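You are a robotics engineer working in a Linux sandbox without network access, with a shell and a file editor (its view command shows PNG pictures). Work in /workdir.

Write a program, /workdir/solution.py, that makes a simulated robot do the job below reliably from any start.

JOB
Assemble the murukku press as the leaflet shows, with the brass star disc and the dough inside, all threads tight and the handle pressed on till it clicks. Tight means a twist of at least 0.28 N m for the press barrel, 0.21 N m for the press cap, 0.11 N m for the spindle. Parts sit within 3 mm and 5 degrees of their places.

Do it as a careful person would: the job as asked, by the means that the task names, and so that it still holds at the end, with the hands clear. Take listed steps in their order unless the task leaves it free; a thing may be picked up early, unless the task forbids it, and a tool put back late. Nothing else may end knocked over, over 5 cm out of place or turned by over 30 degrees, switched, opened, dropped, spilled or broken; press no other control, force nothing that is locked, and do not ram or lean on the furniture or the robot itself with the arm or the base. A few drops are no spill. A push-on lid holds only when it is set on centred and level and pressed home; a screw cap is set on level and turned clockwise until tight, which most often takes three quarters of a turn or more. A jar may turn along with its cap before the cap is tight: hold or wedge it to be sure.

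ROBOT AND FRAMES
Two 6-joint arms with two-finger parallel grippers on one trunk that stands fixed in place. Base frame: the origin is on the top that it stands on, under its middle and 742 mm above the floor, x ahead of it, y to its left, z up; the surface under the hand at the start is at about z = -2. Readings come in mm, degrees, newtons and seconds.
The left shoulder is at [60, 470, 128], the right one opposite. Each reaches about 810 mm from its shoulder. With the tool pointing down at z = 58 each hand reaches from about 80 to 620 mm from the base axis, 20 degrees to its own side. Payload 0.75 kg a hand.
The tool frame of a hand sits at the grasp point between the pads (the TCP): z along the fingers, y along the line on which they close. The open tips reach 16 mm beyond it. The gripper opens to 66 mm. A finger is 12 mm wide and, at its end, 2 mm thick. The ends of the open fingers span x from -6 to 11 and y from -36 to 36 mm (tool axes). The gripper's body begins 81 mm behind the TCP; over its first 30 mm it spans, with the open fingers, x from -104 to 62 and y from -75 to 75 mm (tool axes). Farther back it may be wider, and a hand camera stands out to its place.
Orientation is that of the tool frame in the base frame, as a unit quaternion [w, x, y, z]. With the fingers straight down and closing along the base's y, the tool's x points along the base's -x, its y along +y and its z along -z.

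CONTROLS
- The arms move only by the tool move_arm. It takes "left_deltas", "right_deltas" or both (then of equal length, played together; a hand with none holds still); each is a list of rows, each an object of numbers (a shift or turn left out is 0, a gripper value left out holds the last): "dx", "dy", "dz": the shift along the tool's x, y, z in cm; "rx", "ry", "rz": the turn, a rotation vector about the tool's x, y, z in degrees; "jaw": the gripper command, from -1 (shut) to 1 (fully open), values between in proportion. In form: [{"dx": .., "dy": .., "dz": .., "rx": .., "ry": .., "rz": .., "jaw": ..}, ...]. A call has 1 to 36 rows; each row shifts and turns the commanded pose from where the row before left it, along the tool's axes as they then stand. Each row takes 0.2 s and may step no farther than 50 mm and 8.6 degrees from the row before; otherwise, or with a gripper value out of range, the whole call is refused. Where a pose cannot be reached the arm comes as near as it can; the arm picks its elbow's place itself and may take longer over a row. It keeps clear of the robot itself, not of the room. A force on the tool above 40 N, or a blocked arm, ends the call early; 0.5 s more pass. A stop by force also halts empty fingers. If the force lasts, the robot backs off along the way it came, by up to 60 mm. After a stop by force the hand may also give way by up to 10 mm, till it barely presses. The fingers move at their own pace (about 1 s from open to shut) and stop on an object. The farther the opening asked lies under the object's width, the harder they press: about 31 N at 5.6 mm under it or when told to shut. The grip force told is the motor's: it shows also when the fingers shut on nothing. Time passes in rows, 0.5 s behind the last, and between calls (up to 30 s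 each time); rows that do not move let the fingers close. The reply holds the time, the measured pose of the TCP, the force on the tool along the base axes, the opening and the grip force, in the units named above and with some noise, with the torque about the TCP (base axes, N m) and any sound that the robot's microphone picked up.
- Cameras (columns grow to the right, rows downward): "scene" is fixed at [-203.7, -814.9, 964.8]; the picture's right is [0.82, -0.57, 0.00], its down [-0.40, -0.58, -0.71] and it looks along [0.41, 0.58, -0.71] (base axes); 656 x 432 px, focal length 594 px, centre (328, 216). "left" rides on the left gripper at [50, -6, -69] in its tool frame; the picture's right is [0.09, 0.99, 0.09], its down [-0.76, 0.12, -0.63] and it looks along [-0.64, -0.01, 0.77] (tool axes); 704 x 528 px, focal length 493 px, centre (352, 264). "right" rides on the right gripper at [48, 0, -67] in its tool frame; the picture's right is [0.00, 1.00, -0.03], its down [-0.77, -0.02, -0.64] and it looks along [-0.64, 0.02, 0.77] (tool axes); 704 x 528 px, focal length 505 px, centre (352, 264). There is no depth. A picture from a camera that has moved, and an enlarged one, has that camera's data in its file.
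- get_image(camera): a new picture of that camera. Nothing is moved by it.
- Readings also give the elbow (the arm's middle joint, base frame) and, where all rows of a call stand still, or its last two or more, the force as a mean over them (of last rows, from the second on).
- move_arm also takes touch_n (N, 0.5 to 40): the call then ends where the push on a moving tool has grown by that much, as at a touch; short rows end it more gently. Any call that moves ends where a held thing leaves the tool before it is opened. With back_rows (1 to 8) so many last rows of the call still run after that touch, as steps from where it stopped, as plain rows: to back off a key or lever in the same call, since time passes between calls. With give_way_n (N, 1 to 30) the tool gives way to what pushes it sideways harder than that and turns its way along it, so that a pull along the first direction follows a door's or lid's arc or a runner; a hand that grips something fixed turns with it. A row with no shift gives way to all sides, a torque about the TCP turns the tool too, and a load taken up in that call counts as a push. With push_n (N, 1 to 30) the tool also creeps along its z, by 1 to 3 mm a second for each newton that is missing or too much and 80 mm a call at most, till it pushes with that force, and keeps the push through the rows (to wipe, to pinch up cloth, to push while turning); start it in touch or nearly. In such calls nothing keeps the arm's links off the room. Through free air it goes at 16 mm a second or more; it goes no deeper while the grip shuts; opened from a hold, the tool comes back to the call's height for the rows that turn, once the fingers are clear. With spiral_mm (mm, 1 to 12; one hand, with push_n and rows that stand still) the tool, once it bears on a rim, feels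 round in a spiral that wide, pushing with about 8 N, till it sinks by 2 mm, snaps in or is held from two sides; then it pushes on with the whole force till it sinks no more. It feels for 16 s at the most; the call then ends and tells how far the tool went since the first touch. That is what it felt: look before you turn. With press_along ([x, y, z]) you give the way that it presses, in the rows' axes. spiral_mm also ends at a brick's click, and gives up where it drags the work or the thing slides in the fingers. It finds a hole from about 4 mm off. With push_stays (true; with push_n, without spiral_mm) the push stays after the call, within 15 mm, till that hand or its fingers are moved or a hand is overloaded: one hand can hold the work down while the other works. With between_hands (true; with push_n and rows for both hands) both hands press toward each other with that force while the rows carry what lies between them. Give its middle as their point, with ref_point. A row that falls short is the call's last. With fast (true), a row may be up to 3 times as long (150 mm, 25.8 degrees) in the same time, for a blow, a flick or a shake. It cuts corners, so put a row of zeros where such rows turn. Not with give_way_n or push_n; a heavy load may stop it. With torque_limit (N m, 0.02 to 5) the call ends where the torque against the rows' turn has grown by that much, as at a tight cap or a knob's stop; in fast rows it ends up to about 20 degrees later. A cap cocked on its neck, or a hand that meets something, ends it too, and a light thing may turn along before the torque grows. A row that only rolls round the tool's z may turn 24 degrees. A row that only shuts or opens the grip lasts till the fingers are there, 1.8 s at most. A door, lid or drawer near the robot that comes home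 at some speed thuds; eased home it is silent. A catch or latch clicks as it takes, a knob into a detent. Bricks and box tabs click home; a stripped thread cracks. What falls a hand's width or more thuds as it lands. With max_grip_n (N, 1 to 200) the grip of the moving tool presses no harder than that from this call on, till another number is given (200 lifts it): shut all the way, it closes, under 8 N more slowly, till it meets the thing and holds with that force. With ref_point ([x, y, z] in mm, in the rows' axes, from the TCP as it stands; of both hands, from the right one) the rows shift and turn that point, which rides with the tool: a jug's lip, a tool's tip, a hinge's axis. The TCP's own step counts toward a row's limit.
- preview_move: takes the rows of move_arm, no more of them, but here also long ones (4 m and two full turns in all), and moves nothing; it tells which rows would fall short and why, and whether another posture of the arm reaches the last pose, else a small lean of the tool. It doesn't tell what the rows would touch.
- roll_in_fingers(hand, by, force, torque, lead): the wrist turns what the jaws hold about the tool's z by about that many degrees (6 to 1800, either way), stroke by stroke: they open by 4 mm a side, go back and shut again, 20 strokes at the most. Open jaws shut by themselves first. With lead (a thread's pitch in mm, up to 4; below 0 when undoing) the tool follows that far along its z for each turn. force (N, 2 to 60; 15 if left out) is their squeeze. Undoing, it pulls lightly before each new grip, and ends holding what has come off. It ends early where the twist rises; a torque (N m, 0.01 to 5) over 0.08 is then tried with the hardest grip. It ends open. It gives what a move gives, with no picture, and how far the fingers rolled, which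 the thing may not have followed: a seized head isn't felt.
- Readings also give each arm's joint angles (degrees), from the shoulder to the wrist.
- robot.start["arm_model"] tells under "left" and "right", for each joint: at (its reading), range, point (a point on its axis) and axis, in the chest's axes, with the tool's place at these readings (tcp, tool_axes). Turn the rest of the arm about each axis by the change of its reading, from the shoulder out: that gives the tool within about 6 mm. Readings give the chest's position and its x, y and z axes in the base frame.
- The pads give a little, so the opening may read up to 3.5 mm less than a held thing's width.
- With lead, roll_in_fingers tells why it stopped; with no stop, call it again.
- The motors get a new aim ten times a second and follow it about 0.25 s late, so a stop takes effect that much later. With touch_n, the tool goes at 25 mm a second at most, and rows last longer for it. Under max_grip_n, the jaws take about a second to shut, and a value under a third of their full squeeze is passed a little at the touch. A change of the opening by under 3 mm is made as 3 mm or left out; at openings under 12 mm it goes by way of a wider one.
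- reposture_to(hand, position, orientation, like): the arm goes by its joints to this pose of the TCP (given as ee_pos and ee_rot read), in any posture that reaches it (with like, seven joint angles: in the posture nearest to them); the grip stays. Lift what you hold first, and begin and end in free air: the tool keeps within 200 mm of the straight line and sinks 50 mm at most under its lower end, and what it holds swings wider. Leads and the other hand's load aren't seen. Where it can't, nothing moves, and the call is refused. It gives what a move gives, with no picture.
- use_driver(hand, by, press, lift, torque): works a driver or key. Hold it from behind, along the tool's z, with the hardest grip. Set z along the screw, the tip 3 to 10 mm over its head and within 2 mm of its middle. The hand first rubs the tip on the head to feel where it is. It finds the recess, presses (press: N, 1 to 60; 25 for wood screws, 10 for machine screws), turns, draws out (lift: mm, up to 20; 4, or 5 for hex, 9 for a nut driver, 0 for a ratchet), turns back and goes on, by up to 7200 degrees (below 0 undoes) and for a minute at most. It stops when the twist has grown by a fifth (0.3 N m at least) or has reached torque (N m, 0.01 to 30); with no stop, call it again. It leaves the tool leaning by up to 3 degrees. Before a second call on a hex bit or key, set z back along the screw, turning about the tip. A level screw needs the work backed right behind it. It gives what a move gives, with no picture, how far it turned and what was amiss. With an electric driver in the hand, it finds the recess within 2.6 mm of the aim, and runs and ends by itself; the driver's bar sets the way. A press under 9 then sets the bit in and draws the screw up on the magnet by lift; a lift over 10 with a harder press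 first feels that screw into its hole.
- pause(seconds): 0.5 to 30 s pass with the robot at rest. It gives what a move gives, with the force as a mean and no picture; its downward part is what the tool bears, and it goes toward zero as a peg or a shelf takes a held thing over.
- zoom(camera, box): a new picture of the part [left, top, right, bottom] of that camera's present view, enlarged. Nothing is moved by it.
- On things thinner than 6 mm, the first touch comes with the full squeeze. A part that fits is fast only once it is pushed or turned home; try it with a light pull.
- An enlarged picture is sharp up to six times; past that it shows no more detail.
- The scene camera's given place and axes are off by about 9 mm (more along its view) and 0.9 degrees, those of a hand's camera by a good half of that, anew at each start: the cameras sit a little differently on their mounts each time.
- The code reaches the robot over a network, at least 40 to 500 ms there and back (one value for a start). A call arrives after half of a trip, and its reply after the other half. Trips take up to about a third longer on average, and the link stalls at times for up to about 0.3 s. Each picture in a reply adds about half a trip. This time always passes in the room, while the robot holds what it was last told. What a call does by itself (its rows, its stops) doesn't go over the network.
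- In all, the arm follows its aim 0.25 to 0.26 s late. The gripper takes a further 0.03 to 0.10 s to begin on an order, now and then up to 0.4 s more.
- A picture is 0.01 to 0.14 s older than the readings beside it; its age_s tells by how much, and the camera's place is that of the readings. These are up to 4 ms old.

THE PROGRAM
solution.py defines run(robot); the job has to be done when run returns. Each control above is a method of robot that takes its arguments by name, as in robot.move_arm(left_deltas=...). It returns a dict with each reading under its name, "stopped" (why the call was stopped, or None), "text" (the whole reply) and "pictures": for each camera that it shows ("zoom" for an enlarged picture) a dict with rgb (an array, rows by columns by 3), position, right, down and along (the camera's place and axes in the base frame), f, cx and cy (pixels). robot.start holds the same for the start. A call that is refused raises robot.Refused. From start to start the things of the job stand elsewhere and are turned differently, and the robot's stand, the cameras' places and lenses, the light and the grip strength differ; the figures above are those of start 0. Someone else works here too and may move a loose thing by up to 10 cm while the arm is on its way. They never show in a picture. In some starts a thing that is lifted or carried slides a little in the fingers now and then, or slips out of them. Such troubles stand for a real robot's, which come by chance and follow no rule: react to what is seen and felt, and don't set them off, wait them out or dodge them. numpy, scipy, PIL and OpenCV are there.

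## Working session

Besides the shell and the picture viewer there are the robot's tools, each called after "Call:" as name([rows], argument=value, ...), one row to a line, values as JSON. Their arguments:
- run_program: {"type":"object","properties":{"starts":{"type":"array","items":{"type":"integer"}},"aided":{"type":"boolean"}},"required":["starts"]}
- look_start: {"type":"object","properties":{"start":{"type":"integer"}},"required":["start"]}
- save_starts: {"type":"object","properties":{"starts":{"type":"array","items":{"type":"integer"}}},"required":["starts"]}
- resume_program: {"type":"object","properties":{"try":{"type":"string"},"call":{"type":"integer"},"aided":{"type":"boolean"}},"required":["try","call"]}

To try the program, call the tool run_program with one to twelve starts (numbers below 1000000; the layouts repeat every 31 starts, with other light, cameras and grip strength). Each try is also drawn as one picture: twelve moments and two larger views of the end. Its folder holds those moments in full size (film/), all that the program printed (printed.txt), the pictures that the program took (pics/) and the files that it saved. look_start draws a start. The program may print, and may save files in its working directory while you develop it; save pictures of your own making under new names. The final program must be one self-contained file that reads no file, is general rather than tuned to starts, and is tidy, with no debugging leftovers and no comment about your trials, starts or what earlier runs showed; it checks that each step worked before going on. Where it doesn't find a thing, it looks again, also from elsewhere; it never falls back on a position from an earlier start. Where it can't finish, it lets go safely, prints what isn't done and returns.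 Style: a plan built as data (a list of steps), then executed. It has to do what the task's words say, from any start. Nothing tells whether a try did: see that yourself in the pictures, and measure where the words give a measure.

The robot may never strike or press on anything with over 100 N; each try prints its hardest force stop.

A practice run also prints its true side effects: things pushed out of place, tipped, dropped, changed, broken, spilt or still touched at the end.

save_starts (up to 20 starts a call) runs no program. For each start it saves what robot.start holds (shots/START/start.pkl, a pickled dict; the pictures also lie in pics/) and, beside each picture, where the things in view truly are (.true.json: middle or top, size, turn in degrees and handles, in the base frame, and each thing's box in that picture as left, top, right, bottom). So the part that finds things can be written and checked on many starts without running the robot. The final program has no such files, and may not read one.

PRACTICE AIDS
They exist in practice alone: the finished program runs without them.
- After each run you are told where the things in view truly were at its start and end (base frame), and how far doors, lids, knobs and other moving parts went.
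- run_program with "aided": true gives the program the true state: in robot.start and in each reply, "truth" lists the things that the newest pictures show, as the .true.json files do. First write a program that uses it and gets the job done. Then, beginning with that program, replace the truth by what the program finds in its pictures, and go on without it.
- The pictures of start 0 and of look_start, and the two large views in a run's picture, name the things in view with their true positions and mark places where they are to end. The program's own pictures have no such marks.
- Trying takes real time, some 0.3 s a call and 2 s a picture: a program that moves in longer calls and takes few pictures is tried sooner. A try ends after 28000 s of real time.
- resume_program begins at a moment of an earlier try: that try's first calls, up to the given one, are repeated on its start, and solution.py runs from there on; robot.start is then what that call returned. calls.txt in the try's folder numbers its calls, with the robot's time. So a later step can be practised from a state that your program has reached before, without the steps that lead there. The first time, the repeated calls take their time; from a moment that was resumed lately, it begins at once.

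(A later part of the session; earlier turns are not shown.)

```bash
cd /workdir && ls && wc -l src/*.py && cat src/d_arm.py
```

```text
dev
pics
runs
shots
solution.py
src
start0
tmp
tools
   125 src/a_head.py
   244 src/b_shapes.py
   241 src/c_vision.py
   429 src/d_arm.py
   283 src/e_world.py
    56 src/f_site.py
   315 src/g_rig.py
   271 src/h_steps.py
    66 src/i_plan.py
    42 src/kin0.py
    90 src/vis0.py
  2162 total
# ---------------------------------------------------------------------- arms

JOINTS = [0, 1, 3, 4, 5, 6]                                     # the readings that are real joints
FRICTION_LAG = np.array([0.10, 0.9, 0.45, 0.15, 0.25, 0.15])    # how far each joint trails its aim
JERK = np.array([0.03, 0.08, 0.06, 0.25, 0.3, 0.15])            # how far each joint may miss a small step
STIFFNESS = np.array([0.75, 4.6, 4.0, 1.36, 0.65, 0.24])        # N m per degree
SHOULDER, ELBOW, ROLL = np.eye(6)[[1, 2, 5]]
ROLL_RANGE = 171.0
ELBOW_ROOM = 85.0   # how far the elbow may swing out behind the shoulder, where a wall may be
SPAN = 535.0        # from shoulder to wrist; beyond it the joints' friction reads as a force near the robot's limit
# Expected size of an arm's errors: joint offsets, base shift and tilt, camera shift and turn.
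ERROR_SPREAD = np.array([1.5, 0.5, 0.6, 3, 3, 3, 5, 5, 2, 0.25, 0.25, 0.3, 0.2, 0.3, 0.2, 0.2, 0.2])


@dataclass(frozen=True)
class Grip:
    """How a part is held; lengths on the part are at scale 1."""
    level: float                            # height of the fingers' ends on the part
    width: float
    spare: float                            # how much wider the fingers open round it
    headings: tuple = range(0, 360, 15)     # those that suit the part's shape
    ahead: float = 2.5                      # place of the part's axis along the tool's x
    aside: float = 0.0                      # how far beside its axis the part is taken
    behind: float = 0.0                     # and how far short of it
    lean: float = 0.0                       # how far the fingers point ahead, for more reach
    sink: float = 0.0                       # how much lower the fingers go, unless they touch down
    force: float = 200.0
    give: float = 3.5                       # how much narrower it may read when it is squeezed

    def opening(self, scale):
        return min(FULL_OPENING, scale * self.width + self.spare)

    def fits(self, opening, scale):
        return scale * self.width - self.give < opening < 1.15 * scale * self.width + 1

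    def aslant(self, lean):
        """A grip that can hold the part both standing and lying."""
        return replace(self, lean=lean, behind=-lean / 15)

    def tool_poses(self, placed, scale):
        hand = pose(turn=(0, -self.lean, 0)) @ pose((-self.ahead, 0, -FINGERTIP[2]))
        point = scale * np.array([-self.behind, self.aside, self.level])
        return [placed @ spun(heading) @ pointing_down(point, facing) @ hand
                for heading in self.headings for facing in ((0, 180) if self.aside else (0,))]


@dataclass(eq=False)
class Load:
    """A part in the fingers."""
    part: Part
    grip: Grip
    scale: float
    pose: np.ndarray        # in the tool frame
    doubtful: bool = False  # whether it may sit otherwise than that

    @property
    def foot(self):
        return self.pose[:3, 3]

    @property
    def cloud(self):
        return apply(self.pose, self.scale * self.part.cloud)

    def shape(self, opening):
        """What the part looks like between fingers this far apart."""
        if self.part is DOUGH:
            across, squash = self.pose[1, :3], 1 - opening / (self.scale * self.grip.width)
            return replace(DOUGH, warp=np.eye(3) - np.clip(squash, 0, 0.3) * np.outer(across, across))
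        return AS_HELD.get(self.part, self.part)

    def tool_for(self, at, heading):
        """The tool pose that holds the part upright at this point."""
        T = inverse(self.pose)
        return pose(at) @ spun(heading - heading_of(T)) @ T


class Arm:
    """One arm: its calibrated kinematics, and moves that make up for its soft joints."""

    def __init__(self, robot, side):
        self.robot, self.side = robot, side
        model = robot.start["arm_model"][side]
        chest = np.array(robot.start["chest position"], float)
        self.home = np.array(model["at"], float)[JOINTS]
        self.limits = np.array(model["range"], float)[JOINTS]
        self.hinges = np.array(model["point"], float)[JOINTS] + chest
        self.axes = unit(np.array(model["axis"], float)[JOINTS])
        self.home_pose = pose_from_axes(model["tcp"] + chest, model["tool_axes"])
        self.shoulder = self.hinges[1]
        self.wrist = apply(inverse(self.home_pose), self.hinges[4])
        self.handedness = np.sign(self.axes[5] @ self.home_pose[:3, 2])
        self.errors = np.zeros(len(ERROR_SPREAD))
        self.aim = self.home.copy()     # the joint angles last commanded
        self.commanded = self.home_pose
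        self.sag = np.zeros(6)          # how far each joint rests beside its aim
        self.lag = FRICTION_LAG.copy()
        self.stuck = np.zeros(6, bool)
        self.drive = np.zeros(6)        # the way that each joint was last driven
        self.load = None
        self.clicked = False
        self.take_readings(robot.start)
        self.first_picture = Picture(robot.start["pictures"][side])
        self.mount = inverse(self.tool) @ self.first_picture.camera

    # kinematics

    def chain(self, q):
        """Tool pose, hinge axes and hinge points at the joint angles q."""
        T, axes, hinges = np.eye(4), [], []
        for axis, hinge, angle in zip(self.axes, self.hinges, q - self.home):
            axes.append(T[:3, :3] @ axis)
            hinges.append(apply(T, hinge))
            turn = pose(turn=axis * angle)
            turn[:3, 3] = hinge - turn[:3, :3] @ hinge
            T = T @ turn
        return T @ self.home_pose, np.array(axes), np.array(hinges)

    def true_chain(self, q):
        """The same for readings q, corrected by the calibration."""
        foot = self.hinges[0]
        base = pose(foot + self.errors[6:9], (*self.errors[9:11], 0)) @ pose(-foot)
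        T, axes, hinges = self.chain(q + self.errors[:6])
        return base @ T, axes @ base[:3, :3].T, apply(base, hinges)

    @property
    def tool(self):
        return self.true_chain(self.q)[0]

    @property
    def rolled(self):
        """How far the wrist stands turned clockwise, seen from above."""
        return self.handedness * self.q[5]

    @property
    def cloud(self):
        """Points on the hand and its load, in the tool frame."""
        return np.concatenate([hand_cloud(self.opening)] + ([self.load.cloud] if self.load else []))

    @property
    def camera_mount(self):
        return pose(FINGERTIP + self.errors[11:14], self.errors[14:17]) @ pose(-FINGERTIP) @ self.mount

    def camera_at(self, q):
        """The camera's pose, and how it is nudged by each of the arm's errors."""
        tool, axes, hinges = self.true_chain(q)
        camera = tool @ self.camera_mount
        eye, tool_axes = camera[:3, 3], tool[:3, :3].T
        return camera, np.hstack([
            hinge_steps(axes, hinges, eye), slide_steps(np.eye(3)), hinge_steps(np.eye(3)[:2], hinges[0], eye),
            slide_steps(tool_axes), hinge_steps(tool_axes, apply(tool, FINGERTIP), eye)])

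    def span(self, T):
        return np.linalg.norm(apply(T, self.wrist) - self.shoulder)

    def elbow_out(self, T):
        """How far the elbow stands behind the shoulder at this tool pose."""
        (upper, fore), span = np.linalg.norm(self.hinges[[1, 4]] - self.hinges[2], axis=1), self.span(T)
        spread = np.arccos(min(1, (upper ** 2 + span ** 2 - fore ** 2) / (2 * upper * span)))
        return upper * np.sin(spread - np.arccos((apply(T, self.wrist) - self.shoulder)[2] / span))

    def eased(self, target):
        """The target, leaned about the fingertips as far as the arm needs to be neither stretched nor folded."""
        axis = toward(self.outward(target[:3, 3]) + (90 if self.span(target) < SPAN else -90))
        for lean in range(45):
            T = nudged(target @ pose(FINGERTIP), np.r_[0, 0, 0, lean * axis]) @ pose(-FINGERTIP)
            if self.span(T) < SPAN and self.elbow_out(T) < ELBOW_ROOM or tilt_of(T) < min(135, tilt_of(target) - 0.5):
                break
        return T

    def joints_for(self, target, q=None):
        """Readings at which the tool truly is at target; None if it is out of reach."""
        if q is None:
            out = self.outward(target[:3, 3])
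            q = np.array([out * self.axes[0][2], 15, 80, 0, 85, self.handedness * wrapped(out - heading_of(target))])
        for _ in range(25):
            T, axes, hinges = self.true_chain(q)
            miss = difference(target, T)
            if abs(miss).max() < 1e-3:
                inside = np.all(q > self.limits[:, 0] + (2, 2, 12, 2, 2, 2)) and np.all(q < self.limits[:, 1] - 1.5)
                return q if inside else None
            step = np.linalg.lstsq(hinge_steps(axes, hinges, T[:3, 3]), miss, rcond=None)[0]
            q = q + step * min(1, 20 / abs(step).max())
        return None

    def reaches(self, target):
        return self.joints_for(target) is not None

    def reach_with(self, T):
        """How far from the shoulder the origin may lie for this tool pose, which heads along x."""
        ahead, _, height = apply(T, self.wrist)
        return np.sqrt(SPAN ** 2 - (height - self.shoulder[2]) ** 2) - ahead

    def effort(self, T):
        """How awkward a tool pose is, by stretching or folding the arm and by straightening or turning the wrist."""
        q = self.joints_for(T)
        if q is None or abs(q[5]) > ROLL_RANGE - 20 or tilt_of(T) < 110:
            return np.inf
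        excess = [self.span(T) + 15 - SPAN, self.elbow_out(T), self.elbow_out(T) + 15 - ELBOW_ROOM, 20 - q[4]]
        return np.maximum(0, excess) @ (0.5, 0.1, 1, 2) + abs(q[5] - self.q[5]) / 50 + abs(q[5]) / 40

    def outward(self, point):
        """The heading at which the wrist is unrolled above this point."""
        return bearing(point - self.shoulder)

    # readings

    def take_readings(self, reply):
        self.reply = reply
        w, x, y, z = self.reading("ee_rot")
        told = pose(self.reading("ee_pos"), Rotation.from_quat([x, y, z, w]).as_rotvec(degrees=True))
        q = self.reading("joint angles")[JOINTS]
        T, axes, hinges = self.chain(q)
        trust = np.array([0.5, 0.5, 0.5, 0.8, 0.8, 0.8])
        rows = np.r_[hinge_steps(axes, hinges, T[:3, 3]) * trust[:, None], np.eye(6)]
        self.q = q + np.linalg.lstsq(rows, np.r_[difference(told, T) * trust, np.zeros(6)], rcond=None)[0]
        self.opening = float(self.reading("opening"))
        self.clicked |= bool(re.search(r"heard:.*(snap|click)", reply["text"]))
        return reply

    def reading(self, name):
        return np.array(self.reply[f"{self.side}_{name}"], float)

    # moves

    def send(self, rows, **options):
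        self.take_readings(self.robot.move_arm(**{f"{self.side}_deltas": rows}, **options))
        if self.reply["stopped"]:
            self.aim, self.commanded, self.drive = self.q.copy(), self.chain(self.q)[0], np.zeros(6)
            raise Stopped(self.reply["stopped"])

    def command(self, aims):
        """Send the joints these aims, one after the other."""
        rows = []
        for aim in aims:
            goal = self.chain(aim)[0]
            step = difference(inverse(self.commanded) @ goal, np.eye(4))
            count = int(max(np.linalg.norm(step[:3]) / 48, np.linalg.norm(step[3:]) / 8.4)) + 1
            for left in range(count, 0, -1):
                rows.append(self.row(difference(inverse(self.commanded) @ goal, np.eye(4)) / left))
        self.aim = aims[-1]
        for first in range(0, len(rows), 36):
            self.send(rows[first:first + 36])

    def row(self, step):
        """A row for this step in the tool's axes, rounded as the robot rounds it."""
        values = np.round(np.r_[step[:3] / 10, step[3:]], 2)
        self.commanded = self.commanded @ pose(values[:3] * 10, values[3:])
        return dict(zip(("dx", "dy", "dz", "rx", "ry", "rz"), map(float, values)))

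    def follow(self, poses, touching=False):
        """Take the tool through the poses, each joint's aim leading it by its friction lag."""
        path = [self.q]
        for T in poses:
            path.append(self.joints_for(T, path[-1]))
            if path[-1] is None:
                raise Failure(f"the {self.side} hand cannot reach {np.round(T[:3, 3])}")
        aims = []
        for last, q in zip(path, path[1:]):
            self.drive = np.clip(self.drive + (q - last) / 0.1, -1, 1)
            count = int(abs(q[2] - last[2]) / np.interp(q[2], (50, 80), (3, 10))) + 1
            aims.extend(np.linspace(last, q, count + 1)[1:] - self.sag + self.drive * self.lag)
        self.command(aims)
        if not touching:
            self.learn(0.8 * np.clip(path[-1] - self.q, -3, 3))

    def learn(self, short):
        """From now on lead the joints by so much more, as long as they keep their direction."""
        lag = np.clip(self.lag + 0.5 * short * self.drive, 0.6 * FRICTION_LAG, 1.6 * FRICTION_LAG)
        self.sag -= short - (lag - self.lag) * self.drive
        self.lag = lag

    def line_to(self, target, pace):
        """Poses along a straight move, pace mm apart, with the wrist rolling within its range."""
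        start = self.tool
        goal = self.joints_for(target)
        if goal is None:
            raise Failure(f"the {self.side} hand cannot reach {np.round(target[:3, 3])}")
        roll = self.handedness * (goal[5] - self.q[5])
        step = difference(target @ spun(-roll), start)
        count = int(max(np.linalg.norm(step[:3]) / pace, np.linalg.norm(step[3:] + roll * start[:3, 2]) / 7)) + 1
        shares = np.cumsum(np.r_[0.4, np.ones(count - 1), 0.4, 0.2])
        return [nudged(start, share * step) @ spun(share * roll) for share in shares / shares[-1]]

    def move(self, target, pace=30.0, touching=False):
        self.follow(self.line_to(target, pace), touching)

    def settle(self, target, point=FINGERTIP, within=(0.5, 1.0, 0.8), above=0.0):
        """Bring a point of the tool to its place, within (sideways mm, height mm, degrees).

        With above, it stays that much higher, where the shoulder alone would swing it to its place.
        """
        care = 1 / np.array([within[0], within[0], within[1], within[2], within[2], 2.0])
        held_up = 0
        for attempt in range(25):
            T, axes, hinges = self.true_chain(self.q)
            rates = hinge_steps(axes, hinges, apply(T, point))
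            beside_swing = np.diag(care)
            beside_swing[:2, 2] = -care[:2] * rates[:2, 1] / rates[2, 1]
            miss = beside_swing @ difference(target @ pose(point), T @ pose(point))
            miss[2] += care[2] * above
            if max(np.hypot(*miss[:2]), abs(miss[2]), np.hypot(*miss[3:5])) < max(1, attempt / 10):
                return
            held_up = held_up + 1 if miss[2] < -1 - 1.5 * care[2] else 0
            if held_up > 3 or np.any(abs(self.aim + self.sag - self.q) > 2 * FRICTION_LAG + 3 / STIFFNESS.clip(2)):
                break
            self.jog(self.fewest_joints_step(beside_swing @ rates, miss))
        self.relax()

    def jog(self, step):
        """Move some joints a little; one that turns back first takes up its lag."""
        before, way = self.q, np.sign(step)
        drive = np.where(way, way, self.drive.clip(-0.7, 0.7))
        stride = np.where(self.stuck, way * np.maximum(abs(step) / 2, 0.2 * FRICTION_LAG), 0.8 * step)
        change = (drive - self.drive) * self.lag + stride
        self.drive = drive
        self.command([self.aim + change / 2, self.aim + change])
        self.stuck = (self.q - before) * way < np.minimum(0.06, abs(step) / 2)
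        self.learn(0.7 * (self.aim - self.q + self.sag - drive * self.lag) * abs(way) * ~self.stuck)

    @staticmethod
    def fewest_joints_step(rates, miss):
        """A joint step that cancels miss; joints move in jerks, so it spares those it can."""
        jerk = np.square(rates * JERK).sum(0)
        best = np.inf, None
        for used in product((False, True), repeat=6):
            used = np.array(used)
            step = np.zeros(6)
            step[used] = np.linalg.lstsq(rates[:, used], miss, rcond=None)[0]
            left = np.square(rates @ step - miss).sum()
            if left < max(0.6, 0.2 * miss @ miss):
                best = min(best, (left + jerk[used].sum(), step), key=lambda option: option[0])
        return best[1]

    def dip(self, point, depth, force):
        """Lower a point of the tool by the shoulder alone, the elbow braced against what it meets."""
        lever = flat_distance(apply(self.tool, point), self.shoulder)
        drive = SHOULDER + 0.5 * ELBOW
        braced = self.aim + (drive - self.drive) * self.lag
        self.drive = drive
        swing = depth / lever / RAD + force * lever / 1000 / STIFFNESS[1]
        self.command([(self.aim + braced) / 2,
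                      *(braced + angle * SHOULDER for angle in np.linspace(0, swing, int(abs(swing) / 0.2) + 2))])

    def lift(self, height):
        """Raise the tool by at least this much, by the shoulder alone."""
        goal = self.tool[2, 3] + height
        self.relax()
        for _ in range(6):
            if self.tool[2, 3] < goal:
                self.jog(-0.7 * SHOULDER)

    def pressing(self, force):
        """How far the aims of shoulder and elbow have to lead for the tool to press down with force."""
        T, axes, hinges = self.true_chain(self.q)
        torques = np.cross(axes, (T[:3, 3] - hinges) / 1000) @ (-force * UP)
        return (torques / STIFFNESS + np.sign(torques) * self.lag) * (SHOULDER + ELBOW)

    def relax(self):
        """Stop pressing on anything."""
        self.drive = np.zeros(6)
        self.command([self.q - self.sag] * 2)

    def roll(self, angle, pace):
        """Turn the wrist alone, clockwise as seen from above."""
        if not angle:
            return
        count = int(abs(angle) / pace) + 1
        rows = [self.row(np.r_[np.zeros(5), angle / count]) for _ in range(count)]
        self.aim = self.aim + self.handedness * count * rows[0]["rz"] * ROLL
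        self.drive[5] = self.handedness * np.sign(angle)
        self.send(rows)

    def twist(self, seconds=0.0):
        """The wrist's clockwise torque, friction included; as a mean if it is given some time."""
        if seconds:
            self.take_readings(self.robot.pause(seconds=seconds))
        return -float(self.reading("ft_torque") @ self.chain(self.q)[0][:3, 2])

    def set_opening(self, opening, force=200.0):
        """Move the fingers, and wait until they are there or squeeze something."""
        jaw = float(np.clip(2 * opening / FULL_OPENING - 1, -1, 1))
        for _ in range(5):
            with suppress(Stopped):
                self.send([{"jaw": jaw}, {"jaw": jaw}], max_grip_n=force)
            squeezing = self.opening > opening and self.reading("grip_force") > min(10, 0.7 * force)
            if squeezing or abs(self.opening - opening) < 3:
                return

    # the camera

    def look(self):
        """A new picture, in which the load is measured and masked out."""
        picture = self.adopt(Picture(self.robot.get_image(camera=self.side)["pictures"][self.side]), self.q)
        if self.load:
            self.measure_load(picture)
            picture.block(apply(self.tool, self.load.cloud))
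        return picture

    def adopt(self, picture, q):
        """Give a picture the camera's pose at the readings q, and mask the fingers out."""
        picture.arm, picture.q, picture.slack = self, q.copy(), np.zeros(6)
        picture.camera, picture.blocked = self.camera_at(q)[0], np.zeros_like(picture.blocked)
        fingers = picture.camera @ inverse(self.mount)
        for side in (1, -1):
            picture.block(apply(fingers, np.r_[finger_section(self.opening, side, 0),
                                               finger_section(self.opening, side, 60)]))
        return picture

    def measure_load(self, picture):
        """Refit the load's pose in the fingers."""
        load, spread = self.load, (2, 0.6, 2, 2, 2, 5)
        shape = load.shape(self.opening)
        camera, picture.camera = picture.camera, self.camera_mount
        fine = 0.7 * picture.pixels_per_mm(apply(load.pose, load.scale * shape.height * UP))
        best = fit_outline(picture, shape.outline, load.pose, load.scale, spread, [fine] * 4)
        for cant, swing, ahead, down in product((0, 8, -8), (0, 7, -7, 14, -14, 21, -21), (0, 5, -5), (0, 5, -5, 10)):
            slide = pose(FINGERTIP + (ahead, 0, down), (cant, swing, 0)) @ pose(-FINGERTIP)
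            fit = fit_part(picture, shape, slide @ load.pose, load.scale, spread)
            to_beat = max(best.quality + 0.03 if best else 0, 0.78 if cant or swing else 0)
            if fit and fit.quality > to_beat:
                best = fit
            if best and best.quality > SURE_FIT:
                break
        picture.camera = camera
        load.doubtful = not best or best.quality < 0.68 - load.part.faint / 2
        if not load.doubtful:
            load.pose = best.pose
```

```bash
cd /workdir && cat src/g_rig.py
```

```text
# ------------------------------------------------ looking, carrying, grasping

# Views for the left hand, mirrored for the right: TCP, heading, lean ahead, lean aside.
SURVEY = [((270, 270, 230), 0, -15, 0), ((300, 380, 200), 0, -15, 0), ((340, 340, 200), -45, 0, 0),
          ((320, 390, 200), -90, 0, 0), ((340, 380, 200), -135, -15, 0), ((300, 300, 200), -135, -15, 0),
          ((340, 240, 190), -130, 0, -15), ((300, 130, 170), -95, 8, 15), ((230, 90, 200), -40, -10, -15),
          ((290, 240, 170), -10, 12, 20), ((310, 170, 200), 80, 0, 0)]
PARKED = ((280, 330, 210), -40)
CLEARANCE, BERTH = 15.0, 24.0       # kept above and beside the things on the way
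TRAY_HEIGHT = 25.0
FARTHEST_VIEW = 380.0               # the leaflet stands behind the trays
NEAR = 270.0                        # parts as near as this to the camera are measured in passing
LANDMARKS = (CAP, BARREL, TRIPOD)   # the parts by which the press is best recognised
LEG_GRIP = Grip(42.0, 9.5, 22, [leg + 180 for leg in LEGS], behind=57.0, lean=35)
HOLDER = [radius * toward(a) + 33 * UP for radius in (8, 18) for a in range(0, 360, 30)]


class Rig:
    """The two arms and what they know."""

    def __init__(self, robot):
        self.left, self.right = self.arms = [Arm(robot, "left"), Arm(robot, "right")]
        self.world = World(self.arms)
        self.room = None
        self.site = None
        self.working = self.right
        self.failed_grasps = []

    def mirrored(self, arm, at, heading, ahead=0, aside=0):
        side = 1 if arm is self.left else -1
        return pointing_down(np.multiply(at, (1, side, 1)), side * heading) @ pose(turn=(side * aside, -ahead, 0))

    def employ(self, arm):
        """Let this arm work next, with the other one out of its way."""
        if self.working not in (None, arm):
            self.travel(self.working, self.mirrored(self.working, *PARKED))
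        self.working = arm
        return arm

    def travel(self, arm, target):
        """Go to target, or as near above it as is clear, rising and leaning no more than the way requires."""
        headroom = self.world.headroom(BERTH, floor=self.world.table + TRAY_HEIGHT)
        cloud, droop = arm.cloud, arm.load.grip.aside / 2 if arm.load else 0

        def lowest_clear(T):
            return T[2, 3] + CLEARANCE + droop - headroom(apply(T, cloud))

        poses = [arm.tool] + arm.line_to(arm.eased(target), 25)
        heights = np.array([lowest_clear(arm.eased(at_height(T, lowest_clear(T)))) for T in poses])
        for end in (0, -1):
            heights[end] = max(heights[end], poses[end][2, 3])
        heights = np.minimum(np.maximum.accumulate(heights), np.maximum.accumulate(heights[::-1])[::-1])
        path = poses[:1]
        for T, height in zip(poses[1:] + poses[-1:], np.r_[np.maximum(heights[:-1], heights[1:]), heights[-1]]):
            climb = np.linspace(path[-1][2, 3], height, int(np.ceil(abs(height - path[-1][2, 3]) / 12 - 0.2)) + 1)
            path += [at_height(path[-1], z) for z in climb[1:]] + [at_height(T, height)]
        arm.follow([arm.eased(T) for T in path[1:]])

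    def vantage(self, arm, part, T):
        """A pose near T and no lower, from which the camera sees the part past fingers and load."""
        placed, scale = self.world.current[part].pose, self.world.scale
        frame = arm.adopt(copy(arm.first_picture), arm.q)
        hidden = self.world.hider(frame, part)
        if arm.load:
            frame.block(apply(arm.tool, arm.load.cloud))

        def merit(view):
            frame.camera = view @ arm.camera_mount
            points = part.outline(apply(inverse(placed), frame.eye) / scale, True)[0] * scale
            in_view = frame.shows(frame.project(apply(placed, points * (1.1, 1.1, 1))))
            exposed = ~hidden(apply(placed, points))
            detour = np.linalg.norm(view[:3, 3] - T[:3, 3]) + 0.3 * flat_distance(view[:3, 3], arm.tool[:3, 3])
            return np.mean(in_view & exposed) / max(0.6, exposed.mean()) - detour / 600

        best = -np.inf, T
        for turn in (0, -65, 65):
            turned = nudged(T, (0, 0, 0, 0, 0, turn))
            ahead, aside = toward(heading_of(turned)), toward(heading_of(turned) + 90)
            for x, y, z in product(range(-20, 121, 20), range(-150, 151, 25), (0, 35, 70)):
                view = arm.eased(pose(y * aside - x * ahead + z * UP) @ turned)
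                if (score := merit(view)) > best[0] and self.may_go(arm, view):
                    best = score, view
            if best[0] > 0.5 or not arm.load:
                break
        return best[1]

    @staticmethod
    def may_go(arm, T):
        return flat_distance(T[:3, 3], (0, 0)) > MAST_BERTH - 10 and arm.reaches(T)

    def find(self, arm, part, T):
        """Look at the part from near T, and round about if it is not there; returns where it is."""
        world = self.world
        self.travel(arm, self.vantage(arm, part, T))
        if part in world.observe(arm.look(), [part], NEAR):
            return world.current[part].at
        return self.search(arm, part, world.current[part].at)

    def search(self, arm, part, centre):
        """Look round a point for the part, or for the press that it belongs to; returns where it is."""
        world = self.world
        press = world.mounted if part in world.mounted else {}
        landmark = next((other for other in LANDMARKS if other in press and other is not part), None)
        tops = [world.top_of(other)[2] + FINGERTIP[2] + CLEARANCE + 10 for other in press]
        out, height = arm.outward(centre), max(arm.tool[2, 3], world.table + 170, *tops)
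        self.travel(arm, at_height(arm.tool, height))
        places = [centre] + [centre + 110 * toward(out + a) for a in (90, -90, 180, 0)]
        for place, turn in product(places, (0, 70, -70)):
            view = arm.eased(at_height(pointing_down(place - 110 * toward(out + turn), out + turn), height))
            if self.may_go(arm, view) and view[0, 3] < FARTHEST_VIEW and tilt_of(view) > 155:
                self.travel(arm, view)
                seen = world.observe(arm.look(), [part, landmark], NEAR)
                if part in seen:
                    return world.current[part].at
                if landmark in seen and flat_distance(world.current[landmark].at, centre) > 12:
                    return world.current[landmark].at
        raise Missing(f"the {part.name} is not to be seen")

    def easiest(self, arm, part, poses):
        """Of these tool poses at the part, an untried one with level jaws, room round the hand and little effort."""
        world, cloud = self.world, arm.cloud
        headrooms = {berth: world.headroom(berth, but=part) for berth in np.arange(CELL, BERTH + 1, CELL)}
        clearance = world.headroom(CELL, but=part, floor=world.table)

        def cost(T):
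            overlap = 0 if part in world.mounted else max(0, -clearance(apply(T, cloud)))
            cramp = CELL * sum(room(apply(T, cloud)) < berth for berth, room in headrooms.items())
            tried = sum((T[:3, 0] @ failed[:3, 0]) ** 8 for failed in self.failed_grasps)
            return arm.effort(T) + cramp + 3 * overlap + 150 * abs(T[2, 1]) - 8 * T[2, 0] + 30 * tried

        best = min(poses, key=cost)
        if not arm.reaches(best):
            raise Failure(f"the {part.name} is out of the {arm.side} hand's reach")
        return best

    def grasp_pose(self, arm, part, grip):
        placement, scale = self.world.current[part], self.world.scale
        grips = map(grip.aslant, (50, -50, -65)) if placement.toppled else [grip]
        return self.easiest(arm, part, [T for option in grips for T in option.tool_poses(placement.pose, scale)])

    def hover(self, arm, part, T):
        """Go above T, and make sure that the part is still there."""
        self.travel(arm, T)
        if self.world.misses(arm.look(), part):
            if part in self.world.mounted:
                self.world.expect_press(self.world.current[part].at)
            raise Failure(f"the {part.name} has been moved")

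    def reach_round(self, arm, part, grasp, within):
        """Bring the open fingers down round a part."""
        self.hover(arm, part, grasp)
        arm.settle(at_height(grasp, arm.tool[2, 3]), within=(1.5, 3.0, 1.2))
        arm.move(raised(grasp, 2), 6)
        arm.settle(grasp, within=within)
        if arm.tool[2, 3] > grasp[2, 3] + 4:
            raise Failure(f"the fingers do not get round the {part.name}")

    def close_on(self, arm, part, grip):
        if grip.force < 10:
            arm.set_opening(self.world.scale * grip.width - 2.5, grip.force)
        arm.set_opening(0, grip.force)
        if not grip.fits(arm.opening, self.world.scale):
            raise Failure(f"the fingers have missed the {part.name}")

    def arm_for(self, part, grip):
        """The nearest arm that can take the part to the press; the left one gets there only leaning."""
        arms = self.arms if grip.lean else [self.right]
        return min(arms, key=lambda arm: flat_distance(arm.shoulder, self.world.current[part].at))

    def locate(self, part, grip):
        """Look at the part from above until it is where it was last seen; returns the arm that can take it."""
        world = self.world
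        if part in world.mounted:
            world.current[part].slack = ASKEW
        for _ in range(4):
            believed, top = world.current[part], world.top_of(part)
            arm, at = self.employ(self.arm_for(part, grip)), believed.at
            arm.set_opening(grip.opening(world.scale))
            T = pointing_down(top, arm.outward(top)) if believed.toppled else self.grasp_pose(arm, part, grip)
            if flat_distance(self.find(arm, part, at_height(T, top[2] + FINGERTIP[2] + CLEARANCE + 10)), at) < 6:
                break
        return arm

    def take(self, arm, part, grip):
        """Grasp a part that has been located, and lift it."""
        world, placement = self.world, self.world.current[part]
        grasp = self.grasp_pose(arm, part, grip)
        if part not in world.mounted and world.headroom(CELL, but=part)(apply(grasp, arm.cloud)) < -20:
            raise Failure(f"there is no room for the hand round the {part.name}")
        self.failed_grasps.append(grasp)
        self.reach_round(arm, part, grasp, (0.7, min(1.2, part.height / 3), 0.6))
        if grip.sink:
            arm.dip(FINGERTIP, arm.tool[2, 3] - grasp[2, 3] + grip.sink, 0)
        self.close_on(arm, part, grip)
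        self.failed_grasps.clear()
        world.forget(part)
        arm.load = Load(part, grip, world.scale, inverse(arm.tool) @ placement.pose)
        arm.move(raised(arm.tool, 25), 12)

    def pick(self, part, grip):
        """Take the part, after standing it up if it has toppled; returns the arm that holds it."""
        for _ in range(3):
            arm = self.locate(part, grip)
            toppled = self.world.current[part].toppled
            self.take(arm, part, grip)
            if not toppled:
                return arm
            self.put_aside(arm)
        raise Failure(f"the {part.name} does not stay standing")

    def turn_over(self, part, grip):
        """Lay the part down, and take its foot for its top from then on."""
        world = self.world
        radius, height = world.scale * part.lying[0], world.scale * part.height
        self.put_aside(self.pick(part, grip.aslant(45)), pose((-height / 2, 0, radius), (0, part.lying[1], 0)))
        world.current[part].pose = world.current[part].pose @ pose(height * UP, (180, 0, 0))

    def release(self, arm, grip):
        """Open the fingers; if they jam in a bore, open them higher up."""
        opening = grip.opening(self.world.scale)
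        if arm.load:
            placed = arm.tool @ arm.load.pose
            self.world.expect(arm.load.part, placed, placed[2, 3] - self.world.table, LOOSE)
            arm.load = None
        for _ in range(4):
            arm.set_opening(opening)
            if arm.opening > opening - 3:
                break
            arm.set_opening(arm.opening - 3, grip.force)
            arm.lift(4)
        arm.relax()

    def put_down(self, arm, placed):
        """Set the load down at this pose; one that could topple is measured and levelled first."""
        load = arm.load
        self.travel(arm, placed @ inverse(load.pose))
        if load.part.lying:
            arm.look()
        T = placed @ inverse(load.pose)
        arm.move(raised(T, 7 if load.part.lying else 3), 6)
        if load.part.lying:
            arm.settle(T, load.foot, (3.0, 2.0, 1.0), above=5.0)
        arm.dip(load.foot, arm.tool[2, 3] - T[2, 3], 0)
        self.release(arm, load.grip)

    def put_aside(self, arm, stance=np.eye(4)):
        """Put the load on a bare part of the table."""
        load, place = arm.load, spare_place(self.world, self.room, arm)
        poses = [pose(place, (0, 0, heading)) @ stance @ load.tool_for((0, 0, 0), 0) for heading in range(0, 360, 15)]
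        self.put_down(arm, self.easiest(arm, load.part, poses) @ load.pose)

    def recover(self):
        """After a failure: stop pressing, and note a load that has slipped out."""
        arm, world = self.working, self.world
        arm.relax()
        load = arm.load
        if load and not load.grip.fits(arm.opening, world.scale):
            arm.load = None
            world.expect_dropped(load.part, apply(arm.tool, load.foot))

    def inspect(self, part, height, axis, turns=(0,)):
        """Look at a part that should now top the press at this height; returns how much higher it is."""
        world = self.world
        world.mounted[part] = height
        world.expect_press(axis)
        for turn in turns:
            self.look_at_press(self.right, part, turn)
        return world.current[part].at[2] - world.table - world.scale * height

    def look_at_press(self, arm, part, turn=0):
        """Look at a part of the press, and follow the press if someone has moved it."""
        world = self.world
        self.employ(arm)
        for _ in range(3):
            top = max((world.top_of(other) for other in world.mounted), key=lambda point: point[2]) + CLEARANCE * UP
            believed, heading = world.current[part].at, arm.outward(top) + turn
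            T = arm.load.tool_for(top, heading) if arm.load else pointing_down(top + (FINGERTIP[2] + 10) * UP, heading)
            found = self.find(arm, part, T)
            if flat_distance(found, believed) < 12:
                return
            world.expect_press(found)
        raise Failure("the press does not stay in its place")

    def press_strayed(self):
        return flat_distance(self.world.current[TRIPOD].at, self.site) > 20

    def draw_press_back(self):
        """If someone has moved the press from its site, slide it back by a leg."""
        world = self.world
        for _ in range(4):
            if not self.press_strayed():
                return
            if self.working.load:
                self.put_aside(self.working)
            arm = self.employ(self.right)
            arm.set_opening(FULL_OPENING)
            stand = world.current[TRIPOD].at
            out = arm.outward(stand)
            found = self.find(arm, TRIPOD, pointing_down(stand - 110 * toward(out) + 130 * UP, out))
            if flat_distance(found, stand) < 12:
                grasps = LEG_GRIP.tool_poses(world.current[TRIPOD].pose, world.scale)
                grasp = min(grasps, key=lambda T: abs(wrapped(heading_of(T) - 100)))
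                arm.set_opening(LEG_GRIP.opening(world.scale))
                self.reach_round(arm, TRIPOD, grasp, (1.5, 1.5, 1.5))
                self.close_on(arm, TRIPOD, LEG_GRIP)
                start = arm.tool
                with suppress(Stopped):
                    arm.move(pose((self.site - found) * (1, 1, 0)) @ start, 5, touching=True)
                found = found + (arm.tool - start)[:3, 3]
                self.release(arm, LEG_GRIP)
            world.expect_press(found)
            self.look_at_press(arm, list(world.mounted)[-1])
        raise Failure("the press does not come back to its site")
```

```bash
cd /workdir && cat src/h_steps.py src/i_plan.py
```

```text
# --------------------------------------------------------------------- steps

GRIPS = {
    TRIPOD: Grip(68.5, 7.2, 11, tuple(a for a in range(0, 360, 15) if 20 < a % 120 < 100),
                 ahead=3.2, aside=32.5, lean=20),
    DISC: Grip(1.3, 55.0, 12, ahead=5.5, lean=13, sink=3.0),
    BARREL: Grip(63.0, 56.0, 12, lean=20),
    DOUGH: Grip(43.0, 43.0, 12, lean=27, force=4.0, give=11.0),
    PISTON: Grip(11.0, 17.8, 8),
    CAP: Grip(16.0, 27.9, 20, range(30, 360, 60), ahead=0.5),
    SPINDLE: Grip(71.0, 23.6, 20, ahead=0.5),
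    HANDLE: Grip(3.0, 21.4, 20, range(0, 360, 180), ahead=3.2),
}
FEELING = np.array([(x, y, 0) for x, y in product(np.arange(-3.5, 3.6, 0.25), repeat=2)])  # where a mouth may be


@dataclass(frozen=True)
class Joint:
    """How a part goes onto the press; heights are above the table, at scale 1."""
    part: Part
    base: Part          # the part on or in whose mouth it is set
    entry: float        # it has found the mouth once it has sunk this far
    off_centre: float   # or if it rests this near the mouth's middle
    depth: float        # how far it is lowered before it is let go
    loose: float        # its height once it is let go
    home: float         # its height in the finished press
    play: float = 2.0   # how far it may seem to be from these heights
    lean: float = 5.0   # how far it may seem to lean
    tries: int = 10     # how often the mouth is felt for before it is looked at anew
    turn: float = 0.0   # how far it is screwed in before it is let go
    pitch: float = 0.0
    tight: float = 0.0  # N m


def find_parts(rig):
    """Find all parts, and calibrate the arms on them."""
    world = rig.world

    def missing():
        return [part for part in PARTS if part not in world.current]

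    overview = []
    for arm in rig.arms:
        rig.employ(arm)
        for view in SURVEY:
            arm.move(rig.mirrored(arm, *view))
            overview.append(arm.look())
        arm.mount = fit_camera_mount(overview[-len(SURVEY):], arm.mount, arm.opening)
        for picture in overview[-len(SURVEY):]:
            world.observe(arm.adopt(picture, picture.q), missing())
    for picture in overview:
        picture.camera = nudged(picture.arm.camera_at(picture.q)[0], picture.slack)
        world.observe(picture, missing())
    for arm in rig.arms:
        for part in missing():
            with suppress(Failure):
                rig.search(rig.employ(arm), part, rig.mirrored(arm, *SURVEY[0])[:3, 3])
    if missing():
        raise Failure("not to be seen: " + ", ".join(part.name for part in missing()))
    world.fixtures = world.current[SPINDLE].at + HOLDER
    rig.room = table_room(world, overview)


def stand_tripod(rig, joints):
    """Stand the tripod where the arms reach the joints with ease."""
    world = rig.world
    reaches = []
    for joint in joints:
        grip, seat = GRIPS[joint.part], pose((0, 0, world.table + world.scale * (joint.loose + joint.depth)))
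        arm = rig.left if grip.lean else rig.right
        reaches.append((arm, arm.reach_with(grip.tool_poses(seat @ spun(-grip.headings[0]), world.scale)[0])))
    arm = rig.working if rig.working.load else rig.pick(TRIPOD, GRIPS[TRIPOD])
    site = best_site(world, rig.room, reaches)
    site = min((site @ spun(a) for a in (0, 120, 240)), key=lambda T: arm.effort(T @ inverse(arm.load.pose)))
    rig.site = site[:3, 3]
    rig.put_down(arm, site)
    rig.inspect(TRIPOD, 0.0, rig.site)
    if flat_distance(world.current[TRIPOD].at, rig.site) > 8 or tilt_of(world.current[TRIPOD].pose) > 2:
        raise Failure("the tripod does not stand where it should")


def likeliest_shift(misses):
    """How far from where it was seen a mouth most likely is, given the shifts at which it was missed."""
    chance = np.exp(-np.linalg.norm(FEELING, axis=1))
    for miss in misses:
        chance *= 1 - 0.85 * np.exp(-np.linalg.norm((FEELING - miss)[:, :2], axis=1) ** 4)
    return FEELING[chance.argmax()]


def offer(rig, arm, joint):
    """Bring the load to the mouth of its base, and feel it in."""
    world, load = rig.world, arm.load
    rig.look_at_press(arm, joint.base)
    if rig.press_strayed():
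        raise Failure("the press has been moved")
    mouth, depth, landings = world.top_of(joint.base), world.scale * joint.depth, []

    def aimed(shift=0):
        return load.tool_for(mouth + shift, arm.outward(mouth) + joint.turn / 2)

    def offset():
        return apply(arm.tool, load.foot) - mouth

    def mouth_seen():
        return world.track(arm.look(), joint.base, mouth)

    rig.hover(arm, joint.base, aimed())
    for _ in range(joint.tries):
        shift = likeliest_shift(landings)
        for _ in range(3):
            arm.move(raised(aimed(shift), 8), 5)
            arm.settle(aimed(shift), load.foot, (0.6, 2.0, 0.8), above=6.0)
            believed, mouth = offset(), mouth_seen()
            if np.linalg.norm(offset() - believed) < 1:
                break
        if load.doubtful:
            raise Failure(f"the {joint.part.name} sits askew in the fingers")
        arm.dip(load.foot, offset()[2] + min(depth, joint.entry + 2), 2.0 if depth else 0.0)
        if joint.off_centre:
            mouth = mouth_seen()
        landings.append(offset())
        rim = max(0, np.median(landings, axis=0)[2] - 0.8)
        if joint.turn:
            arm.roll(joint.turn, 15)
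            mouth = mouth_seen()
        if offset()[2] < rim - joint.entry or np.hypot(*offset()[:2]) < joint.off_centre:
            if depth > 20:
                arm.move(raised(aimed(shift), 12 - depth), 3)
            if joint.depth > joint.entry + 2:
                arm.move(raised(aimed(shift), -depth), 3, touching=True)
            return
        arm.roll(-joint.turn, 15)
        arm.lift(4 - offset()[2])
    load.doubtful |= joint.tries > 1
    raise Failure(f"the {joint.part.name} does not find its place on the {joint.base.name}")


def upside_down(world, joint):
    """The barrel's ends look alike, but the wrong one sinks into the ring past the thread."""
    halfway = world.table + world.scale * (0.4 * joint.loose + 0.6 * joint.home)
    return joint.part is BARREL and BARREL in world.mounted and 0 < halfway - world.current[BARREL].at[2] < 8


def sits_right(rig, joint, turns):
    """Whether the part is seen to sit on its base, with the camera turned by these angles."""
    world, mouth = rig.world, rig.world.top_of(joint.base)
    try:
        proud = rig.inspect(joint.part, joint.loose, mouth, turns)
    except Missing:
        world.expect_dropped(joint.part, mouth)
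        return False
    upright = tilt_of(world.current[joint.part].pose) < joint.lean and not upside_down(world, joint)
    return upright and max(joint.home - joint.loose, -8) - joint.play < proud < joint.play + 1


def set_on(rig, joint):
    """Take a part from where it lies, set it on the press and let go."""
    world, part, grip = rig.world, joint.part, GRIPS[joint.part]
    at_press = part in world.current and flat_distance(world.current[part].at, world.current[joint.base].at) < 35
    if at_press and sits_right(rig, joint, (50, 0)):
        return
    rig.draw_press_back()
    if upside_down(world, joint):
        rig.turn_over(part, grip)
    if rig.working.load and rig.working.load.doubtful:
        rig.put_aside(rig.working)
    if not rig.working.load:
        arm = rig.arm_for(part, grip)
        seen_by = [sighting.picture.arm for sighting in world.current[joint.base].sightings]
        if arm not in seen_by and part not in world.mounted:
            rig.look_at_press(arm, joint.base)
        rig.pick(part, grip)
    offer(rig, rig.working, joint)
    rig.release(rig.working, grip)
    if not sits_right(rig, joint, (0, 50) if joint.turn else (0,)):
        raise Failure(f"the {part.name} does not sit right")


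def turn_to_stop(arm, tight, friction):
    """Turn clockwise as far as the wrist goes and the grip holds; returns whether the twist is well over tight."""
    step, gripped = 28, arm.opening
    while arm.rolled + step < ROLL_RANGE and arm.opening > gripped - 1.2:
        arm.roll(step, 15)
        twist = arm.twist() - friction
        if twist > 1.3 * tight and (twist > 1.3 * tight + 0.1 or arm.twist(0.6) - friction > 1.3 * tight):
            return True
        step = 7 if twist > 0.7 * tight else 28
    return False


def screw_home(rig, joint):
    """Screw a part on, stroke by stroke, until it is tight."""
    world, part, arm = rig.world, joint.part, rig.employ(rig.right)
    grip = replace(GRIPS[part], ahead=0.5, lean=0.0)
    if not world.current[part].sightings:
        rig.inspect(part, world.mounted[part], world.current[part].at, (0, 50))
    rig.draw_press_back()
    axis, yaw = world.current[part].at, world.current[part].yaw
    height, home = axis[2], world.table + world.scale * joint.home

    def placed():
        return pose((*axis[:2], height), (0, 0, yaw))

    def wound_back():
        """The grasp that leaves the wrist the longest stroke, and the wrist's turn in it."""
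        grasps = grip.tool_poses(placed(), world.scale)
        turns = [(T, arm.handedness * q[5]) for T in grasps if (q := arm.joints_for(T)) is not None]
        if not turns:
            raise Failure("the press is out of reach")
        return min(turns, key=lambda option: (option[1] + ROLL_RANGE - 6) % 360)

    arm.set_opening(grip.opening(world.scale))
    rig.reach_round(arm, part, wound_back()[0], (0.8, 1.2, 0.8))
    arm.roll(-3, 3)
    arm.roll(3, 3)
    friction = max(0.0, arm.twist(0.6))
    world.expect_press(axis)
    for _ in range(int(1.5 * max(0, height - home) / joint.pitch) + 3):
        rig.close_on(arm, part, grip)
        start, first, free = arm.rolled, arm.tool[:3, 3], arm.aim - arm.drive * arm.lag
        arm.command([free + share * arm.pressing(5.0) for share in (0.5, 1)])
        tight = turn_to_stop(arm, joint.tight, friction)
        axis, yaw = (first + arm.tool[:3, 3]) / 2, heading_of(arm.tool) - grip.headings[0]
        height = max(home, height - joint.pitch * (arm.rolled - start) / 360)
        world.mounted[part] = (height - world.table) / world.scale
        arm.relax()
        rig.release(arm, grip)
        if tight:
            break
        axis = world.between_fingers(arm.look(), part, placed())
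        grasp, turn = wound_back()
        arm.roll(turn - arm.rolled, 20)
        arm.settle(grasp, within=(1.2, 1.5, 1.0))
    proud = rig.inspect(part, joint.home, axis)
    if not tight or proud > joint.play:
        raise Failure(f"the {part.name} is not screwed home")


def press_home(rig, joint):
    """Press on the middle of a part with the shut fingers, harder and harder until it clicks."""
    world, part, arm = rig.world, joint.part, rig.employ(rig.right)
    if not world.current[part].sightings:
        rig.look_at_press(arm, part)
    top = world.top_of(part)
    T = arm.eased(pointing_down(top, arm.outward(top)) @ pose(-FINGERTIP))
    arm.set_opening(0)
    for forces in ((8, 12, 16, 20), (10, 28), (10, 38)):
        if arm.clicked:
            break
        rig.hover(arm, part, T)
        arm.move(raised(T, 5), 5)
        arm.settle(T, within=(0.8, 1.5, 0.8), above=3.0)
        arm.dip(FINGERTIP, arm.tool[2, 3] - T[2, 3] + 1, 3.0)
        with suppress(Stopped):
            for force in forces:
                upright = arm.joints_for(at_height(T, arm.tool[2, 3]), arm.q)
                arm.command([upright - arm.sag + arm.pressing(force) - arm.lag * ELBOW] * 3)
                if arm.clicked:
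                    break
        arm.relax()
    rig.travel(arm, T)
    arm.set_opening(FULL_OPENING)
    proud = rig.inspect(part, joint.home, top)
    if not arm.clicked or proud > joint.play:
        raise Failure(f"the {part.name} has not clicked home")


def clear_hands(rig):
    rig.employ(None)


# ---------------------------------------------------------------------- plan

DISC_JOINT = Joint(DISC, TRIPOD, entry=2, off_centre=2.0, depth=0, loose=65.25, home=65.25, play=3.5)
BARREL_JOINT = Joint(BARREL, TRIPOD, entry=0.6, off_centre=1.0, depth=2, loose=75.5, home=68.3, play=2.5,
                     pitch=2.0, tight=0.28)
DOUGH_JOINT = Joint(DOUGH, BARREL, entry=6, off_centre=0, depth=35, loose=68.1, home=68.1, play=14.0, lean=20.0)
PISTON_JOINT = Joint(PISTON, BARREL, entry=4, off_centre=0, depth=24, loose=128.0, home=128.0, play=4.0)
CAP_JOINT = Joint(CAP, BARREL, entry=2, off_centre=1.5, depth=0.5, loose=153.0, home=147.5, tries=1,
                  pitch=2.0, tight=0.21)
SPINDLE_JOINT = Joint(SPINDLE, CAP, entry=2.5, off_centre=0, depth=3.5, loose=170.5, home=150.3, play=3.0,
                      turn=310, pitch=5.0, tight=0.11)
HANDLE_JOINT = Joint(HANDLE, SPINDLE, entry=3, off_centre=0, depth=9, loose=236.5, home=235.3, play=4.0, lean=8.0)

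PLAN = [
    ("find the parts", find_parts),
    ("stand the tripod within reach", stand_tripod, (BARREL_JOINT, HANDLE_JOINT)),
    ("lay the star disc into the ring", set_on, DISC_JOINT),
    ("set the barrel into the ring", set_on, BARREL_JOINT),
    ("screw the barrel tight", screw_home, BARREL_JOINT),
    ("put the dough into the barrel", set_on, DOUGH_JOINT),
    ("lay the piston on the dough", set_on, PISTON_JOINT),
    ("set the cap on the barrel", set_on, CAP_JOINT),
    ("screw the cap tight", screw_home, CAP_JOINT),
    ("set the spindle into the cap", set_on, SPINDLE_JOINT),
    ("screw the spindle tight", screw_home, SPINDLE_JOINT),
    ("set the handle on the spindle", set_on, HANDLE_JOINT),
    ("press the handle on till it clicks", press_home, HANDLE_JOINT),
    ("take the hands clear", clear_hands),
]
ATTEMPTS = 8


def carry_out(robot, rig, name, action, *arguments):
    """Try a step until its own check passes; returns whether it did."""
    for _ in range(ATTEMPTS):
        try:
            action(rig, *arguments)
            return True
        except (Failure, robot.Refused) as trouble:
            print(f"{name}: {trouble}")
        with suppress(Failure, robot.Refused):
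            rig.recover()
    return False


def give_up(robot, rig):
    """Put back what is held, and take the hands clear."""
    arm = rig.working
    with suppress(Failure, robot.Refused):
        if arm.load:
            rig.put_aside(arm)
    with suppress(Failure, robot.Refused):
        arm.set_opening(FULL_OPENING)
        clear_hands(rig)


def run(robot):
    rig = Rig(robot)
    for number, step in enumerate(PLAN):
        if not carry_out(robot, rig, *step):
            give_up(robot, rig)
            print("Not done: " + "; ".join(name for name, *_ in PLAN[number:]))
            return
    print("The press is assembled.")
```

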